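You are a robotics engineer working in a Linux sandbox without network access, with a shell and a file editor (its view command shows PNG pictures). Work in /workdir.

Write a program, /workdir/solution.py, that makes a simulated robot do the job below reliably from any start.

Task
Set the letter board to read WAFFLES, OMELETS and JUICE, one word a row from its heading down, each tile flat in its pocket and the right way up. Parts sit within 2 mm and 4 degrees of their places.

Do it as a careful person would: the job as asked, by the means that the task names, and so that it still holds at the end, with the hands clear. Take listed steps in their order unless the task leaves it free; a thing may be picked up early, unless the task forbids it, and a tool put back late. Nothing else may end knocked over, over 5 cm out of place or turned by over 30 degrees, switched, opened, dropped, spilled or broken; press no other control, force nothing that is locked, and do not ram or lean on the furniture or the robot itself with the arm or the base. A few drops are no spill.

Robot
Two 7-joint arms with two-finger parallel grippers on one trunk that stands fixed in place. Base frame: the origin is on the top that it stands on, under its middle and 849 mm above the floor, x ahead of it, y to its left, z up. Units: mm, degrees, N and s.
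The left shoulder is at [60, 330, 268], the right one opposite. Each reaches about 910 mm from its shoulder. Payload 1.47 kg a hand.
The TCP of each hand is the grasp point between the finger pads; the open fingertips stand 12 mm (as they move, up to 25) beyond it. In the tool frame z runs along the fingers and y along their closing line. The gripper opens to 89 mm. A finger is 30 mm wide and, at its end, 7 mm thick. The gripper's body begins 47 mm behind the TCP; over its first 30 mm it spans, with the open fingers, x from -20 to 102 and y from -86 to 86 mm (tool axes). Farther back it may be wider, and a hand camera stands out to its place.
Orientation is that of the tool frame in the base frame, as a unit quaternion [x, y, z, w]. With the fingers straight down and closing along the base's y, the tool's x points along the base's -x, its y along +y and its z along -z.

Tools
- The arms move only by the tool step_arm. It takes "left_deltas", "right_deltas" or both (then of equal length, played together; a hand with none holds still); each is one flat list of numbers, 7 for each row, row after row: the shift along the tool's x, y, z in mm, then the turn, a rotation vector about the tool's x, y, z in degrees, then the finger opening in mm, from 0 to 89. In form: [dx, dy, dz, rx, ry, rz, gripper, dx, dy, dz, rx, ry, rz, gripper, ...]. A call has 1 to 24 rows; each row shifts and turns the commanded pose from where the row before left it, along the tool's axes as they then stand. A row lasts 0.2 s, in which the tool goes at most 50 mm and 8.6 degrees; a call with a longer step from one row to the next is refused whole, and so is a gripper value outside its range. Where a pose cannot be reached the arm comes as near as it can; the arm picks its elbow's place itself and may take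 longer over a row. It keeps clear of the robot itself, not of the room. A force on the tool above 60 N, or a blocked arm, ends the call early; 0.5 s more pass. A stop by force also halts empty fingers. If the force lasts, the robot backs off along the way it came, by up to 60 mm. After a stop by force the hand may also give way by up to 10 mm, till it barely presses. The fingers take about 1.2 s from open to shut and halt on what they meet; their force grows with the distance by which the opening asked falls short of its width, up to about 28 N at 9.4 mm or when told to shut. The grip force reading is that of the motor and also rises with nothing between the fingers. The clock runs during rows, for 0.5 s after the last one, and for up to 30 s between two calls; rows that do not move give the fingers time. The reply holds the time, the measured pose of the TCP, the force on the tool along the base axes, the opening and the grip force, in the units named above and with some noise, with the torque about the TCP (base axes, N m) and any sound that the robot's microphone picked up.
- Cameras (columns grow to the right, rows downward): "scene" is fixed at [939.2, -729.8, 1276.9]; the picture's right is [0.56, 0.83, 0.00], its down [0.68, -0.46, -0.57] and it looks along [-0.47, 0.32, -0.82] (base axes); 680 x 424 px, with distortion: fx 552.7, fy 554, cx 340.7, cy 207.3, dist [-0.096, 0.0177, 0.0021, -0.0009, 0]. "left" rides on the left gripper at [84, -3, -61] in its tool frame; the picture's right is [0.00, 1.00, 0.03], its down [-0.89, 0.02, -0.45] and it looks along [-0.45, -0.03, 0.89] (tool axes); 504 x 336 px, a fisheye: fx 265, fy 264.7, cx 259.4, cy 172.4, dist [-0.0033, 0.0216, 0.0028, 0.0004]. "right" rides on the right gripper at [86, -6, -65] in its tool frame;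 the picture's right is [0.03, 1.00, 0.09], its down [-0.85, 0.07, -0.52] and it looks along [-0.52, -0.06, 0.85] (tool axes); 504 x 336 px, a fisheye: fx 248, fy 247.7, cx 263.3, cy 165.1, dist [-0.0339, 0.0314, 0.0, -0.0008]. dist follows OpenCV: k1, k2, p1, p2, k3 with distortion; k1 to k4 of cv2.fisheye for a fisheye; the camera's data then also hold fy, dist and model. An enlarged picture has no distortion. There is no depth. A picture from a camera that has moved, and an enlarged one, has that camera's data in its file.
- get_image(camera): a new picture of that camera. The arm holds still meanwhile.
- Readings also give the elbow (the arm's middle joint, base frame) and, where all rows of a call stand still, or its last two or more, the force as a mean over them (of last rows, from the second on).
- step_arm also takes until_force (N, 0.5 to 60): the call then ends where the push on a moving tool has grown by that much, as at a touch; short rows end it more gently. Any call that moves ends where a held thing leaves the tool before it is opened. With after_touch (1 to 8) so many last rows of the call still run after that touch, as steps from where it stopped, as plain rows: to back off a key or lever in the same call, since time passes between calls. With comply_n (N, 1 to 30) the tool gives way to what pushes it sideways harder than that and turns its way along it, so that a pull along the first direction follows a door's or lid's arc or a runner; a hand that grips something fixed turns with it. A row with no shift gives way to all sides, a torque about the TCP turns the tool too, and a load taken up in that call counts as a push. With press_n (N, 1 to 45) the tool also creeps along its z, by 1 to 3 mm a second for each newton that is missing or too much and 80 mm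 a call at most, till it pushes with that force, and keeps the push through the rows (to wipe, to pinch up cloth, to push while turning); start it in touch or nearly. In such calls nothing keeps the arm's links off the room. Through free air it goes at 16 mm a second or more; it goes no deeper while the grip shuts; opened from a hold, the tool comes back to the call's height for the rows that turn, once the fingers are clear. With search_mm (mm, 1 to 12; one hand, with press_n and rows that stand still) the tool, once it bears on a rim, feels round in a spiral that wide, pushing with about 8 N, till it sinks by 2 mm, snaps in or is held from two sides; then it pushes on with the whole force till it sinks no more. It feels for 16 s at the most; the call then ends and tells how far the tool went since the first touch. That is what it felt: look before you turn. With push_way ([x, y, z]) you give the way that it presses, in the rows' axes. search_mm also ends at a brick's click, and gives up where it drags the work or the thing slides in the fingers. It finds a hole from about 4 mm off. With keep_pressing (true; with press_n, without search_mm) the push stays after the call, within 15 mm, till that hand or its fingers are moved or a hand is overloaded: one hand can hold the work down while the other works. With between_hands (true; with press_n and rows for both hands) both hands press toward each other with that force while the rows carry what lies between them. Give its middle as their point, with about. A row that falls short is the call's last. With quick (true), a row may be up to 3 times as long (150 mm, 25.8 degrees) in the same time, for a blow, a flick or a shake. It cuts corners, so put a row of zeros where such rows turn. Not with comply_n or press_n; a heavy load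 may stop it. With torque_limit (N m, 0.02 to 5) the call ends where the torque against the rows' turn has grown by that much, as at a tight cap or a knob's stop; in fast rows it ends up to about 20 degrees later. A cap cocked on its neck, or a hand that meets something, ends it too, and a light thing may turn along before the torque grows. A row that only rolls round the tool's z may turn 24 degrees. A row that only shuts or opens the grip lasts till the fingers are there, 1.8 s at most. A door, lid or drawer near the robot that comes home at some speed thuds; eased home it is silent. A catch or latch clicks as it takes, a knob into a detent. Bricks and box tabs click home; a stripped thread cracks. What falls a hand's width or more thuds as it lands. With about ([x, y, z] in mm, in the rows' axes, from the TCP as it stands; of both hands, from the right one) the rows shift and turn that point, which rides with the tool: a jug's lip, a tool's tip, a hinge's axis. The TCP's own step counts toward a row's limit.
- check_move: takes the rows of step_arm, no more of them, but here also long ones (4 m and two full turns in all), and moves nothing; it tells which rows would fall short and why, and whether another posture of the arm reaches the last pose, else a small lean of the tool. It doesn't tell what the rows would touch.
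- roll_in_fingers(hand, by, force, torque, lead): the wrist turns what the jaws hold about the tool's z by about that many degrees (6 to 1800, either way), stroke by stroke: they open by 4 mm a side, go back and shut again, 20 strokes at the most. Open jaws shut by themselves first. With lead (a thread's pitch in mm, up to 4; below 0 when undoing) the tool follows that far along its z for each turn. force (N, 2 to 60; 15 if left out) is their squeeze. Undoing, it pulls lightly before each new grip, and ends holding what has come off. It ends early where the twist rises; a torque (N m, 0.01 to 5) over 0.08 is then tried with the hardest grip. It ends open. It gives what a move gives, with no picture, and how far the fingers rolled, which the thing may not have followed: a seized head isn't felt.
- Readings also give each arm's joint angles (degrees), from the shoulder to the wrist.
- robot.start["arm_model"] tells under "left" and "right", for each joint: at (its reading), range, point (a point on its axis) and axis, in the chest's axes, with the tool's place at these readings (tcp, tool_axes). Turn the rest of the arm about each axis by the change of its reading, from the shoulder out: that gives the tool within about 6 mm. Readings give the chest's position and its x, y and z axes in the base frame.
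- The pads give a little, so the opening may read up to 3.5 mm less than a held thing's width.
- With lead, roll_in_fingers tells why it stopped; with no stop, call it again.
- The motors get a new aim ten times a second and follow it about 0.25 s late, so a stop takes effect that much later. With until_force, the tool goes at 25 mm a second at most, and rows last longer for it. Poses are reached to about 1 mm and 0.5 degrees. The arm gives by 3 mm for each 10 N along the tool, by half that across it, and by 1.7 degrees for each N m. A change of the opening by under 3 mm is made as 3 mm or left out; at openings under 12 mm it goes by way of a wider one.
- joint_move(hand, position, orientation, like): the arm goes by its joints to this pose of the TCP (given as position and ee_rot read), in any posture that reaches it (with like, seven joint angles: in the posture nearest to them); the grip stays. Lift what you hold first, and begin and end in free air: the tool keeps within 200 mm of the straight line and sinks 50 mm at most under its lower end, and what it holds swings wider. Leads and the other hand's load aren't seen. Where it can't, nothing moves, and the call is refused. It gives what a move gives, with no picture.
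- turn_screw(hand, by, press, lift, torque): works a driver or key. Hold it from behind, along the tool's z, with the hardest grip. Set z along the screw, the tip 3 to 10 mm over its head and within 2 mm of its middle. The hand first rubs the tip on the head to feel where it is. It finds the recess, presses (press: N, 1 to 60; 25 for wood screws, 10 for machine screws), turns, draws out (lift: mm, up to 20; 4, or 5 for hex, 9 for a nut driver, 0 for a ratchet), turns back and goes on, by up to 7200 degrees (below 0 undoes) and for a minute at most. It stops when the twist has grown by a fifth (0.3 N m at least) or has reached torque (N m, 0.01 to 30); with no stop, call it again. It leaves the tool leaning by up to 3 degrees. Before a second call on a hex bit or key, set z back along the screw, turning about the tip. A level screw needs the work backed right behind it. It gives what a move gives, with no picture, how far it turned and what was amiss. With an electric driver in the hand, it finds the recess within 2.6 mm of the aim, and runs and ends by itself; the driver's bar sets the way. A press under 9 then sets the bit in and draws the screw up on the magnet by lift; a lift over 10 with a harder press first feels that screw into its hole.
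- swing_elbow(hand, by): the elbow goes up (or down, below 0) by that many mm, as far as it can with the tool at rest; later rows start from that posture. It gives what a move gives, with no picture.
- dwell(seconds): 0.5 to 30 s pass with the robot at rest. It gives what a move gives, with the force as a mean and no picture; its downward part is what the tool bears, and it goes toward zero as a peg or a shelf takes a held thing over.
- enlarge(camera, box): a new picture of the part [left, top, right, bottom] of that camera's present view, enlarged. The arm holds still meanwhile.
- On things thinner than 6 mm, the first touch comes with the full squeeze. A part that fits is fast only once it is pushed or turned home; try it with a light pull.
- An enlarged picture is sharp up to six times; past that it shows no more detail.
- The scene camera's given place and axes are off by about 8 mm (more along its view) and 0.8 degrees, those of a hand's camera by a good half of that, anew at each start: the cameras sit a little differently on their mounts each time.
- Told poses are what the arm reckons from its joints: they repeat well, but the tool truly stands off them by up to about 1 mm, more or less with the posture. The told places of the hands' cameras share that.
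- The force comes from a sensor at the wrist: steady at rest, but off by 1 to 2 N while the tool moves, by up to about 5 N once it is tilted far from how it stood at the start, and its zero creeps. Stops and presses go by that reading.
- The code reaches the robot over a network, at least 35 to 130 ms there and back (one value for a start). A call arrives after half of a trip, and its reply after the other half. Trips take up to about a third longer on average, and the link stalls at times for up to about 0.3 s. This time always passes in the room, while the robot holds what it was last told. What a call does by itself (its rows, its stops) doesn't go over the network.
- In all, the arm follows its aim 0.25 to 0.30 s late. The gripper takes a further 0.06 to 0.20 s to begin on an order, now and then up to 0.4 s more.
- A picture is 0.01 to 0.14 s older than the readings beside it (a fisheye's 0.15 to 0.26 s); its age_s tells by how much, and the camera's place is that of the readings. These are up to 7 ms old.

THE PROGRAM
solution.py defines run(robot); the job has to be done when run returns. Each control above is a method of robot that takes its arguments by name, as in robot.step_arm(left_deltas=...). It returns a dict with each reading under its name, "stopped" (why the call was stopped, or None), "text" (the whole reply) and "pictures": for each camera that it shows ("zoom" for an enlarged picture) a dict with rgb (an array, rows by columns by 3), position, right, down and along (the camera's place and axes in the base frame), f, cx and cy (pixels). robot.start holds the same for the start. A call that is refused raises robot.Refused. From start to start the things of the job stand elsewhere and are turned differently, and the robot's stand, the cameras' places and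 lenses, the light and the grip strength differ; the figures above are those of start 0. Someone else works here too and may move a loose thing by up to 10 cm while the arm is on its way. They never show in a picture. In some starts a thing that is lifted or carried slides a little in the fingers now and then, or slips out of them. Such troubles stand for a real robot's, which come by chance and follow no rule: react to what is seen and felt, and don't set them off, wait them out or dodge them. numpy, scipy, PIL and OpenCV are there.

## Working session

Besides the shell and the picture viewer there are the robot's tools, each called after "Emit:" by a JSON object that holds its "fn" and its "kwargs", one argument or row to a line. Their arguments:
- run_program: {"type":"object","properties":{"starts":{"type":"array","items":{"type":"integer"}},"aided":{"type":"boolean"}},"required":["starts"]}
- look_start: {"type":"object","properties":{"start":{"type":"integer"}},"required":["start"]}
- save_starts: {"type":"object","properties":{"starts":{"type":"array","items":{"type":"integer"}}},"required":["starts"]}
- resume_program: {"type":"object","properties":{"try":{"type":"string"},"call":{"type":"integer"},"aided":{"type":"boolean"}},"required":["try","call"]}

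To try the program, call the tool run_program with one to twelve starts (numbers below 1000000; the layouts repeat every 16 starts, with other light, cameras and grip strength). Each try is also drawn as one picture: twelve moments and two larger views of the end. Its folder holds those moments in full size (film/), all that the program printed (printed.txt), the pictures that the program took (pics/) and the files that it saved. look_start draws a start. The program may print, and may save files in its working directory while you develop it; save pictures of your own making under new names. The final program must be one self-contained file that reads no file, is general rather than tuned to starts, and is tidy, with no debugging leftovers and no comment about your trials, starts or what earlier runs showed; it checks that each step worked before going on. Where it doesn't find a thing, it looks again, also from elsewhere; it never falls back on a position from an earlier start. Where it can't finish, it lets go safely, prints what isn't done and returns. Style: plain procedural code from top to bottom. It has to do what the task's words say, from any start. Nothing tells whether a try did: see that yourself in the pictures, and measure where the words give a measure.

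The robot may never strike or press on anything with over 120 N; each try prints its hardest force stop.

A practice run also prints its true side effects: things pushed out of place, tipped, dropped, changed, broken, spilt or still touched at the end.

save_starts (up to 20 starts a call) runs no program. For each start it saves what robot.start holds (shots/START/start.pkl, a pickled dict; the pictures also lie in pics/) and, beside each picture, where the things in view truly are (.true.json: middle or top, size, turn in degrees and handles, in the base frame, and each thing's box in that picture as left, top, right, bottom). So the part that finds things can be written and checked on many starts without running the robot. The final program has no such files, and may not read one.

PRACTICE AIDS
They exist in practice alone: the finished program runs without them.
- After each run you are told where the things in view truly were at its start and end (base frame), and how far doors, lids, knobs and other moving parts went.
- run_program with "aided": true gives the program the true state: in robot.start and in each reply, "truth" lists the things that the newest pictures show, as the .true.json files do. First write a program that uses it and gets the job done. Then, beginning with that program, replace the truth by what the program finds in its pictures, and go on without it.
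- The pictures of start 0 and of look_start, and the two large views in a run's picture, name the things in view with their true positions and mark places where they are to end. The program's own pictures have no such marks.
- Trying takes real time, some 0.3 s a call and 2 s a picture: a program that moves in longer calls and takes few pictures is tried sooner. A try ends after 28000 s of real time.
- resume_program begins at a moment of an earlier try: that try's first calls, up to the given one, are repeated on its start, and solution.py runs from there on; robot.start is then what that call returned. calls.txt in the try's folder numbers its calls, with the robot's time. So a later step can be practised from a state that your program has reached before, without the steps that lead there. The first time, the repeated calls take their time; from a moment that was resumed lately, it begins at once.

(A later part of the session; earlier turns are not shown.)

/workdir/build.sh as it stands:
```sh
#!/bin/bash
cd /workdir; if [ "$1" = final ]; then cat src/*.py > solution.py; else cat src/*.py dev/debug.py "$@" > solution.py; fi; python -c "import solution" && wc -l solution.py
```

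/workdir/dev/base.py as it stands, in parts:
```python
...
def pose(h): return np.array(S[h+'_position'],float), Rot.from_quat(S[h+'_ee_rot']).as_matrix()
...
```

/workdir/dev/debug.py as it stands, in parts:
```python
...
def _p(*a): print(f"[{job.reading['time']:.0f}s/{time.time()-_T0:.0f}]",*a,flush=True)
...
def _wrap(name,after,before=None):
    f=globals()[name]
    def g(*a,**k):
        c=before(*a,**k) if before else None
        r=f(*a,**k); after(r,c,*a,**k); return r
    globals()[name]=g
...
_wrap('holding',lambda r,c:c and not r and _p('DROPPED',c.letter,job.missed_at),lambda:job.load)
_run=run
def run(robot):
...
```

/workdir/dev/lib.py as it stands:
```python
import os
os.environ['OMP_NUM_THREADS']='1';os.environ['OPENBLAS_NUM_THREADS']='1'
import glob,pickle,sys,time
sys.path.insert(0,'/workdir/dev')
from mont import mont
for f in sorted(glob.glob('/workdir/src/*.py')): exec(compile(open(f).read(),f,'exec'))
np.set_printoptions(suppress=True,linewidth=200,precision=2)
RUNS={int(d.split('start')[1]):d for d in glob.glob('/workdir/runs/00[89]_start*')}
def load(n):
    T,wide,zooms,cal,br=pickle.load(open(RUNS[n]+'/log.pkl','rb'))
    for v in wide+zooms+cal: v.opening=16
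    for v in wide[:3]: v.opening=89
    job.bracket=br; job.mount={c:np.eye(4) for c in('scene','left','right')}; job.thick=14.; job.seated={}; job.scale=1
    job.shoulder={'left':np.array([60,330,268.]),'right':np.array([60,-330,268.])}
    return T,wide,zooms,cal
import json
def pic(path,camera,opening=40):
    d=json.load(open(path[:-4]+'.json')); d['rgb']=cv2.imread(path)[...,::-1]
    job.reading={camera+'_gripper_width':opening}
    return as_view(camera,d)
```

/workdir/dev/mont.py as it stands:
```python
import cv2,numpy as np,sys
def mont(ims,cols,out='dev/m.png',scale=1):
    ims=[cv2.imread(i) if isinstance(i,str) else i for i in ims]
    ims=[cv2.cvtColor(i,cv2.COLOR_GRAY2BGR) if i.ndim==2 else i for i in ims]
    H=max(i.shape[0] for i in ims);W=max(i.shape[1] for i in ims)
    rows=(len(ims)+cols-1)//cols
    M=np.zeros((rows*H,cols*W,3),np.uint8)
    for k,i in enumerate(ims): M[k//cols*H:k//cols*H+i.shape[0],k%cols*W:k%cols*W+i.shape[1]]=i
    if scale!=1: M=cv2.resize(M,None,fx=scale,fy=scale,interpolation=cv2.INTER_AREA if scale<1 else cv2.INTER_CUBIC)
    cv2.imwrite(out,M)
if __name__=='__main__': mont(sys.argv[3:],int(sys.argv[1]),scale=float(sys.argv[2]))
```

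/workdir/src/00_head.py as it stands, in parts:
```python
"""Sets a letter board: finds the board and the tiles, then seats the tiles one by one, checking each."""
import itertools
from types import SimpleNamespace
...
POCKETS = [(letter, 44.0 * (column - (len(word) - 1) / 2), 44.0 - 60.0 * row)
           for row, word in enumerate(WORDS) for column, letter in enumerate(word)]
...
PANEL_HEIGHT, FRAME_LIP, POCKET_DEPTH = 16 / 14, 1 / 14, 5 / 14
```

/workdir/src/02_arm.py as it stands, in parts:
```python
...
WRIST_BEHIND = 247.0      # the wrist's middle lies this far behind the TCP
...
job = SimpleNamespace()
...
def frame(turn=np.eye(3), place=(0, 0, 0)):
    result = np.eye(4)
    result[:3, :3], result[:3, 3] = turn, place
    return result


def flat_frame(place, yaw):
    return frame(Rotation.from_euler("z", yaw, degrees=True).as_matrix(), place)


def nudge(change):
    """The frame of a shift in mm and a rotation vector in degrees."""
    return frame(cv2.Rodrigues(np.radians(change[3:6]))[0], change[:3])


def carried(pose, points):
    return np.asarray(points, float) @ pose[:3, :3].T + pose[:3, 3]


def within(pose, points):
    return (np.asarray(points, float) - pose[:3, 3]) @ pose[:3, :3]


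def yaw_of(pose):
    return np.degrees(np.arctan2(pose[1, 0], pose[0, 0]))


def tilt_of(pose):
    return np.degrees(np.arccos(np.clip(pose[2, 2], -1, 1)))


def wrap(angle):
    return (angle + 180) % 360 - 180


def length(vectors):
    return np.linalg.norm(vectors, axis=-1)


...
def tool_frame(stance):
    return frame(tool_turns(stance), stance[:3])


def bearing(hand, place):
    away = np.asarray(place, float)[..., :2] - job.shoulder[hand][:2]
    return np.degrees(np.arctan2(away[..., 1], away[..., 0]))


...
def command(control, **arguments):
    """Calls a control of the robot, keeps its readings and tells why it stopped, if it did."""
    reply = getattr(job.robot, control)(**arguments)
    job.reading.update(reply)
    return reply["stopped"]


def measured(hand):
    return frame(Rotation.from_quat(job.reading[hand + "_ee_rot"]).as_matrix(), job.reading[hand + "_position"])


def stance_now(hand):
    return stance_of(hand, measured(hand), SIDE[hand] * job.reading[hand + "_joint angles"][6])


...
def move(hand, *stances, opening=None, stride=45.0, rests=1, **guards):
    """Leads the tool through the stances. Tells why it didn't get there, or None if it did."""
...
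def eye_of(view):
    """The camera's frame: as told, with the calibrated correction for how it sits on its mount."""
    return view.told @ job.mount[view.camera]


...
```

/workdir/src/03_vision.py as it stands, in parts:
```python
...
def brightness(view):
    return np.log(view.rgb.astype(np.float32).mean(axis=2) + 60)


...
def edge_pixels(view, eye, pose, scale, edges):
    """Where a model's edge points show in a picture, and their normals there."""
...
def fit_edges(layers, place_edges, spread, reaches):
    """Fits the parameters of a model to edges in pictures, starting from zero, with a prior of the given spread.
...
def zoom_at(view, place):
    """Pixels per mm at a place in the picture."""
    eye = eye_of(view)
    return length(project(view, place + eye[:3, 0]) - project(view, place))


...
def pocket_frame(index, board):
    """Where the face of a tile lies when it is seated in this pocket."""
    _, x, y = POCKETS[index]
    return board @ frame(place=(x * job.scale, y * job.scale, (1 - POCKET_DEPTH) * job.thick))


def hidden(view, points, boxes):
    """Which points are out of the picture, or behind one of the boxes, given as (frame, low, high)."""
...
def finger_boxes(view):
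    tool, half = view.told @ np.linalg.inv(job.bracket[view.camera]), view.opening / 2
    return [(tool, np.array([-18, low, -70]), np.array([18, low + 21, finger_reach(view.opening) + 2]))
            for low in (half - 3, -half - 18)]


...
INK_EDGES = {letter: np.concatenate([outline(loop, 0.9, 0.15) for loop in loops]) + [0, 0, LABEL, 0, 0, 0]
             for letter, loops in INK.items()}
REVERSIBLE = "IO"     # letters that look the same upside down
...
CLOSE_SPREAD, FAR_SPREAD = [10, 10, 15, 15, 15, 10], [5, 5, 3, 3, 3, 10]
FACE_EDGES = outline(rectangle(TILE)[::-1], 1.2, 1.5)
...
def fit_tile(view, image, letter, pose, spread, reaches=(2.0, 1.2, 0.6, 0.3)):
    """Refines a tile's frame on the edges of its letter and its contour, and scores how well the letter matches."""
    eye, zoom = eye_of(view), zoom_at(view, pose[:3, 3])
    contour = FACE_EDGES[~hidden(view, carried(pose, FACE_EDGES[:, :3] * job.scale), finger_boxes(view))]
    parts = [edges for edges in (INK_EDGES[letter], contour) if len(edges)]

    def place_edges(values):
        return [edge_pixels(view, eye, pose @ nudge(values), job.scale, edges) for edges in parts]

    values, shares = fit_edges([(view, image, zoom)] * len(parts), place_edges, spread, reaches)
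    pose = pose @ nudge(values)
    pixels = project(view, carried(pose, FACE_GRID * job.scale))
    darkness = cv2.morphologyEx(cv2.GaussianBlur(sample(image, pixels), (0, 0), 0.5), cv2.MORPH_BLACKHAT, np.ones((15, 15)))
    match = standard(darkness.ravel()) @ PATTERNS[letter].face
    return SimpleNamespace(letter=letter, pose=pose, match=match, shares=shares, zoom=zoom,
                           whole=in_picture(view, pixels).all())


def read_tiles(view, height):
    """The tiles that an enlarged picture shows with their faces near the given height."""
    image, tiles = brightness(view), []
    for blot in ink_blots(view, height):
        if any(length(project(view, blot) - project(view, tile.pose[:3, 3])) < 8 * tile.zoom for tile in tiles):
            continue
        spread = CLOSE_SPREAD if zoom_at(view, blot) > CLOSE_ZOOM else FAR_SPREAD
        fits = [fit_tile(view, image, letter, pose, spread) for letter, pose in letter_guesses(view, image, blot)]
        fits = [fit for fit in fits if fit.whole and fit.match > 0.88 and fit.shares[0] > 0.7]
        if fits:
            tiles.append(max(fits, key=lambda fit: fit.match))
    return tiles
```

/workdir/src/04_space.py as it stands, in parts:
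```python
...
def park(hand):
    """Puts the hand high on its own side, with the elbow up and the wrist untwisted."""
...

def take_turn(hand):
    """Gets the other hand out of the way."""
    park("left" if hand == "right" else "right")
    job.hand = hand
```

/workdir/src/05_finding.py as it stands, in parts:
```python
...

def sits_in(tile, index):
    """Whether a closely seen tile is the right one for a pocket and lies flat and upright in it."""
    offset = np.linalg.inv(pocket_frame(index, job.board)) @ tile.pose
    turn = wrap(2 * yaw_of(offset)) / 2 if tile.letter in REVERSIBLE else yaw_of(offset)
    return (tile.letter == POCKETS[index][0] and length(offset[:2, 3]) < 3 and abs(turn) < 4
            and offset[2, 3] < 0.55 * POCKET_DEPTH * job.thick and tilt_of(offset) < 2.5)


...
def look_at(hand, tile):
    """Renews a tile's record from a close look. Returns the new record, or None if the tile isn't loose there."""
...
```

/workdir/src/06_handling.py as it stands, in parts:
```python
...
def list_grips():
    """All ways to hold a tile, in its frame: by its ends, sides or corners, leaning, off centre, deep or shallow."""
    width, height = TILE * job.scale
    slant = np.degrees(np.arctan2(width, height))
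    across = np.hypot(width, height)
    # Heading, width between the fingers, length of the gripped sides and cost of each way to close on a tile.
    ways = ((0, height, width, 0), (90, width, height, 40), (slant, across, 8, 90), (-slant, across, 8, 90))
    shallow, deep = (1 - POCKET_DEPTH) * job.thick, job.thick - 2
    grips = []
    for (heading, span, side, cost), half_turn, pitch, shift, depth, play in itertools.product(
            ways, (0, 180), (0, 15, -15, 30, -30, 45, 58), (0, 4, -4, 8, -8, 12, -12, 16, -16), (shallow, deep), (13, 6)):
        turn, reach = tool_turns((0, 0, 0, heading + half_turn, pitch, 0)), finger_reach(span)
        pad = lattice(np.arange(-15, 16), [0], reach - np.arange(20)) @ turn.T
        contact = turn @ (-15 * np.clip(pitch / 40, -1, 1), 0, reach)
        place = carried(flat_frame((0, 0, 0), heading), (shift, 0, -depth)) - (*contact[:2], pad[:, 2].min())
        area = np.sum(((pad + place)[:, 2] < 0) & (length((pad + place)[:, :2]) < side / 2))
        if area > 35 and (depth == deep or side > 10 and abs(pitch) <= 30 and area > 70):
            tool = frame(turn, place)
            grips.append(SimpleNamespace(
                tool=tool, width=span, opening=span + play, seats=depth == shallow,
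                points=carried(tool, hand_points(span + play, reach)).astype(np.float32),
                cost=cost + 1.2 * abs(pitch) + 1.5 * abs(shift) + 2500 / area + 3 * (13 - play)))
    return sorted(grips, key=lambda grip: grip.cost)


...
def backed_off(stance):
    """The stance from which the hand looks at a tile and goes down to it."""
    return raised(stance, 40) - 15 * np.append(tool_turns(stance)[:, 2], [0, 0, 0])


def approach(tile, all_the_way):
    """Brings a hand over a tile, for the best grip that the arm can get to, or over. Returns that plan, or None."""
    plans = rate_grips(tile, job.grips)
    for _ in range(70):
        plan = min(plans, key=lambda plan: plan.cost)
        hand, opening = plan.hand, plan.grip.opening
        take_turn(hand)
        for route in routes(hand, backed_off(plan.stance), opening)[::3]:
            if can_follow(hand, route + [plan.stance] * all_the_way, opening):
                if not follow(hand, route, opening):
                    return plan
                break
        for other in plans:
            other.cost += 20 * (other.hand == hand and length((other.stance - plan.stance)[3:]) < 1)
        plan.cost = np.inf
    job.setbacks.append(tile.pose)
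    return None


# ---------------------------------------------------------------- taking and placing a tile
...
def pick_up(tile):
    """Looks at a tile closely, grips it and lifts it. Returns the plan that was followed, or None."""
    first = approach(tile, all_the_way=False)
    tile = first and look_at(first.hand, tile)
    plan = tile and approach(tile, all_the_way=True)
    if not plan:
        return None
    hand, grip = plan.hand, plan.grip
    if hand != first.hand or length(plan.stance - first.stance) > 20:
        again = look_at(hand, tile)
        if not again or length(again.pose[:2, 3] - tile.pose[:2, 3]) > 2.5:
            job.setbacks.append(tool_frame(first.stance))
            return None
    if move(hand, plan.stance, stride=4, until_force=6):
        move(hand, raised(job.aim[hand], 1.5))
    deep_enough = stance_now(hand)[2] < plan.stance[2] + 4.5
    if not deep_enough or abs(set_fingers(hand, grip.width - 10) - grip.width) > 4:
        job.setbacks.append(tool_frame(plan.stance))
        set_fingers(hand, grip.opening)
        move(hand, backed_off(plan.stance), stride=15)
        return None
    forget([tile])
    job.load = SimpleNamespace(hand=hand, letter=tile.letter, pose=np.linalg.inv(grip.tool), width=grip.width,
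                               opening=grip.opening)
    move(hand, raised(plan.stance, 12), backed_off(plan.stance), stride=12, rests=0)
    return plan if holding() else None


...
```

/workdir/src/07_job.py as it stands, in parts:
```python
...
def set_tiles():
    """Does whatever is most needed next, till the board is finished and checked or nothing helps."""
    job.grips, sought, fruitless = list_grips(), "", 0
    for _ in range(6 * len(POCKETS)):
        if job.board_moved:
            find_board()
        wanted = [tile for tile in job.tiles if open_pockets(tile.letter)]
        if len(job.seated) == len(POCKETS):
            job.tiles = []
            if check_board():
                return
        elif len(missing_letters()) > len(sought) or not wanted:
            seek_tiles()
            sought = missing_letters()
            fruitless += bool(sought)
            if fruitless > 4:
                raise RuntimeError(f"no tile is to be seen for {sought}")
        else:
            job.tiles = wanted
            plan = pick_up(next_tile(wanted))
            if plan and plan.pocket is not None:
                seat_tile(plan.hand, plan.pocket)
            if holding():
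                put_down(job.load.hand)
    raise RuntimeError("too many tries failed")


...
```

View /workdir/dev/m.png

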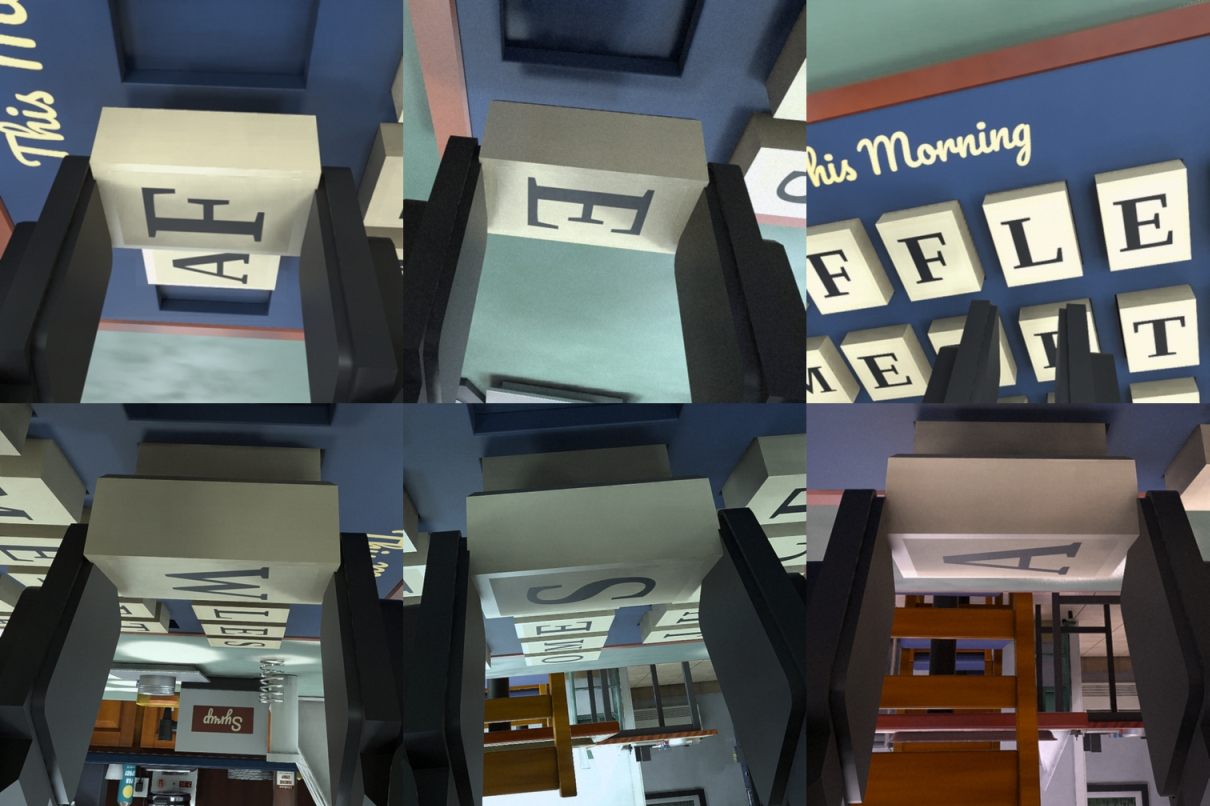

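```bash
cd /workdir && cat > dev/t20.py <<'EOF'
from lib import *
import re
for run in sorted(glob.glob('/workdir/runs/%s_start*'%sys.argv[1])):
    L=pickle.load(open(run+'/log.pkl','rb'))
    T=L[0][1]; S=[l[1] for l in L if l[0]=='survey'][0]
    if run.endswith('start0'): print(T[:3] if isinstance(T,list) else T)
    rows=[];cur=[]
    for l in open(run+'/printed.txt'):
        if 'insert dz' in l:
            v=np.array(l.split('[')[-1].split(']')[0].split(),float); d=np.array(l.split('drift [')[1].split(']')[0].split(),float)
            cur.append([*v[:2],'RIM' in l,float(l.split('dz')[1].split()[0])])
        if ' seated' in l and cur:
            side=int(l.split('side')[1]); s=np.cos(np.radians(side)); v=np.array(l.split('[')[-1].split(']')[0].split(),float)
            rows+=[[c[0]*s,c[1]*s,c[2],c[3],s,v[0]*s,v[1]*s,v[2]] for c in cur]; cur=[]
    rows=np.array(rows); ok=rows[:,2]==0
    print(run,S['thick'],S['scale'],S['table'],'ok mean',rows[ok].mean(0),'rim',rows[~ok][:,[0,1,4]].tolist())
EOF
cd dev && python t20.py 017
```

```text
[{'name': 'letter board', 'centre': [337.0, -108.0, 0.0], 'size': [329.0, 225.0, 17.0], 'yaw': 91.0, 'tilt': 0, 'foot_top_z': [-9.0, 8.0]}, {'name': 'letter tile', 'centre': [415.0, 162.0, -2.0], 'size': [31.0, 39.0, 14.0], 'yaw': 78.0, 'tilt': 0, 'foot_top_z': [-9.0, 5.0]}, {'name': 'letter tile', 'centre': [335.0, -439.0, -2.0], 'size': [31.0, 39.0, 14.0], 'yaw': 163.0, 'tilt': 0, 'foot_top_z': [-9.0, 5.0]}]
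/workdir/runs/017_start0 14.087002224613405 0.9674185425794728 -8.271428571428572 ok mean [-0.14  0.    0.    0.65 -0.47 -0.12  0.12  0.81] rim [[-0.08, 0.07, -1.0]]
/workdir/runs/017_start1 15.837642365348307 1.1187875260145832 -9.571428571428571 ok mean [ 0.16 -0.09  0.    0.51 -0.26 -0.   -0.02  0.57] rim [[0.12, 0.43, -1.0], [-0.11, 0.44, -1.0]]
/workdir/runs/017_start2 12.950174548349942 1.0077989140591874 -3.7714285714285722 ok mean [-0.05  0.16  0.    0.92  0.47 -0.1   0.12  0.79] rim [[-0.31, 0.52, 1.0], [0.31, -0.28, -1.0], [-0.09, -0.47, -1.0], [0.44, -0.35, -1.0], [-0.26, -0.02, 1.0], [-0.18, -0.18, 1.0], [-0.59, 0.33, 1.0], [0.12, 0.06, 1.0], [0.2, -0.25, 1.0], [-0.32, 0.36, 1.0]]
/workdir/runs/017_start4 15.224779455221112 1.145435663061385 -0.7714285714285722 ok mean [ 0.03  0.03  0.    0.69 -0.11 -0.02 -0.01  0.6 ] rim []
```

```bash
cd /workdir && cat > dev/t21.py <<'EOF'
from lib import *
def slip(view,letter,pose):
    image=brightness(view)
    eye, zoom = eye_of(view), zoom_at(view, pose[:3, 3])
    contour = FACE_EDGES[~hidden(view, carried(pose, FACE_EDGES[:, :3] * job.scale), finger_boxes(view))]
    def place(v):
        return [edge_pixels(view,eye,pose@nudge(v)@frame(place=(*v[6:8],0)),job.scale,INK_EDGES[letter]),edge_pixels(view,eye,pose@nudge(v),job.scale,contour)]
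    v,sh=fit_edges([(view,image,zoom)]*2,place,[3,3,3,3,3,3,1,1],(0.8,0.5,0.3))
    return v[6:8],sh,len(contour)
for run in sorted(glob.glob('/workdir/runs/%s_start*'%sys.argv[1])):
    L=pickle.load(open(run+'/log.pkl','rb'))
    T=L[0][1]; S=[l[1] for l in L if l[0]=='survey'][0]; vars(job).update(S)
    A=[]
    for l in L:
        if l[0]!='look': continue
        _,hand,t,tool,view=l
        tr=[x for x in T or [] if x['name']=='letter tile' and length(np.array(x['centre'][:2])-t.pose[:2,3])<5]
        s=slip(view,t.letter,t.pose)
        side=wrap(yaw_of(tool)-yaw_of(t.pose))
        if t.letter in 'OI':
            fl=t.pose@flat_frame((0,0,0),180)
            f=fit_tile(view,brightness(view),t.letter,fl,CLOSE_SPREAD)
            print('   ',t.letter,round(side),'true' ,tr and round(wrap(tr[0]['yaw']-yaw_of(t.pose))),s,slip(view,t.letter,fl)[0],round(t.match,4),round(f.match,4),np.round(t.shares,2),np.round(f.shares,2))
        else: A.append([*s[0],np.cos(np.radians(side))])
    A=np.array(A); print(run,A[A[:,2]>.5].mean(0),A[A[:,2]>.5].std(0),A[A[:,2]<-.5].mean(0),A[A[:,2]<-.5].std(0))
EOF
cd dev && python t21.py 017 | sed 's/np.float64//g'; python - <<'EOF'
import pickle
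s=pickle.load(open('/workdir/shots/0/start.pkl','rb'))
print(s['arm_model']['left']['range'],s['arm_model']['right']['range'])
EOF
```

```text
    I 180 true [] (array([-0.01,  0.03]), [(1.0), (1.0)], 110) [ 0.3  -0.33] 0.9914 0.9697 [1. 1.] [0.43 0.9 ]
    O 180 true 0 (array([ 0.03, -0.  ]), [(1.0), (1.0)], 110) [ 0.22 -0.24] 0.9907 0.9903 [0.95 1.  ] [0.54 0.49]
/workdir/runs/017_start0 [0.   0.02 1.  ] [0.02 0.01 0.  ] [-0.01 -0.   -1.  ] [0.02 0.02 0.  ]
    I 180 true [] (array([0.03, 0.01]), [(0.975609756097561), (1.0)], 110) [ 0.3  -0.35] 0.9901 0.9821 [0.96 1.  ] [0.2  0.74]
    O -180 true 0 (array([0.03, 0.01]), [(0.9912280701754386), (0.8272727272727273)], 110) [ 0.27 -0.29] 0.9873 0.9847 [0.96 0.83] [0.77 0.65]
/workdir/runs/017_start1 [-0.01  0.    1.  ] [0.02 0.01 0.  ] [-0.01  0.01 -1.  ] [0.02 0.02 0.  ]
    O 0 true 0 (array([ 0.02, -0.01]), [(0.9912280701754386), (1.0)], 110) [ 0.24 -0.24] 0.9915 0.9666 [0.95 1.  ] [0.58 0.7 ]
    I 0 true [] (array([0.05, 0.  ]), [(0.9878048780487805), (1.0)], 110) [ 0.25 -0.31] 0.9916 0.9572 [1. 1.] [0.22 0.81]
    I 1 true [] (array([0.05, 0.01]), [(0.9878048780487805), (1.0)], 110) [ 0.25 -0.32] 0.993 0.9592 [0.99 1.  ] [0.27 0.85]
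/workdir/runs/017_start2 [0.   0.01 1.  ] [0.02 0.02 0.  ] [-0.01 -0.   -1.  ] [0.01 0.01 0.  ]
    I 180 true [] (array([ 0.11, -0.01]), [(0.9634146341463414), (0.36363636363636365)], 110) [ 0.25 -0.34] 0.9921 0.9913 [0.99 0.36] [0.99 0.28]
    O 0 true 0 (array([-0.,  0.]), [(0.9824561403508771), (1.0)], 110) [ 0.3  -0.29] 0.9899 0.9802 [0.98 1.  ] [0.72 0.58]
/workdir/runs/017_start4 [0.   0.01 1.  ] [0.02 0.02 0.  ] [ 0.01 -0.01 -1.  ] [0.03 0.01 0.  ]
[[-175.0, 175.0], [-116.0, 118.0], [-175.0, 175.0], [-3.0, 181.0], [-175.0, 175.0], [-95.0, 178.0], [-175.0, 175.0]] [[-175.0, 175.0], [-116.0, 118.0], [-175.0, 175.0], [-3.0, 181.0], [-175.0, 175.0], [-95.0, 178.0], [-175.0, 175.0]]
```

```bash
cd /workdir && cat > dev/ed.py <<'EOF'
def sub(path, old, new):
    path='/workdir/'+path; s=open(path).read()
    assert s.count(old)==1,(path,s.count(old),old[:60])
    open(path,'w').write(s.replace(old,new))
EOF
cd dev && python - <<'EOF'
from ed import sub
sub('src/03_vision.py','''    """Refines a tile's frame on the edges of its letter and its contour, and scores how well the letter matches."""
    eye, zoom = eye_of(view), zoom_at(view, pose[:3, 3])
    contour = FACE_EDGES[~hidden(view, carried(pose, FACE_EDGES[:, :3] * job.scale), finger_boxes(view))]
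    parts = [edges for edges in (INK_EDGES[letter], contour) if len(edges)]

    def place_edges(values):
        return [edge_pixels(view, eye, pose @ nudge(values), job.scale, edges) for edges in parts]

    values, shares = fit_edges([(view, image, zoom)] * len(parts), place_edges, spread, reaches)
''','''    """Refines a tile's frame on the edges of its letter and its contour, and scores how well the letter matches.

    Letters are printed slightly off centre, so a contour that is off its place tells an upside-down I or O.
    """
    eye, zoom = eye_of(view), zoom_at(view, pose[:3, 3])
    contour = FACE_EDGES[~hidden(view, carried(pose, FACE_EDGES[:, :3] * job.scale), finger_boxes(view))]
    parts = [edges for edges in (INK_EDGES[letter], contour) if len(edges)]

    def place_edges(values):
        return [edge_pixels(view, eye, pose @ nudge(values) @ frame(place=offset), job.scale, edges)
                for edges, offset in zip(parts, (0, (*values[6:], 0)))]

    values, shares = fit_edges([(view, image, zoom)] * len(parts), place_edges, [*spread, 0.3, 0.3], reaches)
''')
sub('src/03_vision.py','''match=match, shares=shares, zoom=zoom,
''','''match=match, share=shares[0], zoom=zoom, offset=length(values[6:]),
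''')
sub('src/03_vision.py','fit.shares[0] > 0.7','fit.share > 0.7')
sub('src/03_vision.py','key=lambda fit: fit.match))','key=lambda fit: fit.match - 0.03 * fit.offset))')
sub('src/06_handling.py','side > 10 and abs(pitch) <= 30 and area > 70','side > 10 and 0 <= pitch <= 30 and area > 70')
sub('src/06_handling.py','''            job.setbacks.append(tool_frame(first.stance))
            return None
''','''            job.setbacks.append(tool_frame(first.stance))
            return None
        tile = again
''')
sub('src/06_handling.py','''        move(hand, backed_off(plan.stance), stride=15)
        return None
''','''        move(hand, backed_off(plan.stance), stride=15, rests=2)
        look_at(hand, tile)
        return None
''')
sub('src/06_handling.py','''    job.setbacks.append(tile.pose)
    return None
''','''    job.setbacks.append(tile.pose)
    park(job.hand)
    return None
''')
sub('src/04_space.py','''def take_turn(hand):''','''def elbow_lean(hand):
    """How far the elbow stands aside from the upright plane through the shoulder and the wrist."""
    wrist = carried(measured(hand), (0, 0, -WRIST_BEHIND))
    return abs(within(flat_frame(job.shoulder[hand], bearing(hand, wrist)), job.reading[hand + "_elbow"])[1])


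def keep_elbow_up(hand):
    if elbow_lean(hand) > 60:
        with contextlib.suppress(job.robot.Refused):
            command("swing_elbow", hand=hand, by=200)
        job.aim[hand] = stance_now(hand)
    if elbow_lean(hand) > 130:
        park(hand)


def take_turn(hand):''')
sub('src/00_head.py','import itertools','import contextlib\nimport itertools')
sub('src/07_job.py','''            job.tiles = wanted
''','''            job.tiles = wanted
            keep_elbow_up(job.hand)
''')
sub('src/05_finding.py','''def sits_in(tile, index):
    """Whether a closely seen tile is the right one for a pocket and lies flat and upright in it."""
    offset = np.linalg.inv(pocket_frame(index, job.board)) @ tile.pose
    turn = wrap(2 * yaw_of(offset)) / 2 if tile.letter in REVERSIBLE else yaw_of(offset)
    return (tile.letter == POCKETS[index][0] and length(offset[:2, 3]) < 3 and abs(turn) < 4
            and offset[2, 3] < 0.55 * POCKET_DEPTH * job.thick and tilt_of(offset) < 2.5)''','''def sits_in(tile, index):
    """Whether a closely seen tile is the right one for a pocket and lies flat and upright in it."""
    offset = np.linalg.inv(pocket_frame(index, job.board)) @ tile.pose
    turn = wrap(2 * yaw_of(offset)) / 2 if tile.letter in REVERSIBLE else yaw_of(offset)
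    return (tile.letter == POCKETS[index][0] and length(offset[:2, 3]) < 3 and abs(turn) < 4
            and offset[2, 3] < 0.65 * POCKET_DEPTH * job.thick and tilt_of(offset) < 2.5)''')
sub('dev/debug.py',"_run=run","""_wrap('keep_elbow_up',lambda r,c,hand:c[0]>60 and _p(' elbow',round(c[0]),'->',round(elbow_lean(hand)),c[1],job.reading[hand+'_elbow'],stance_now(hand)-c[2],np.round(job.reading[hand+'_joint angles']),job.reading['stopped']),lambda hand:(elbow_lean(hand),job.reading[hand+'_elbow'],stance_now(hand)))
_run=run""")
EOF
cd .. && ./build.sh
```

```text
1513 solution.py
```

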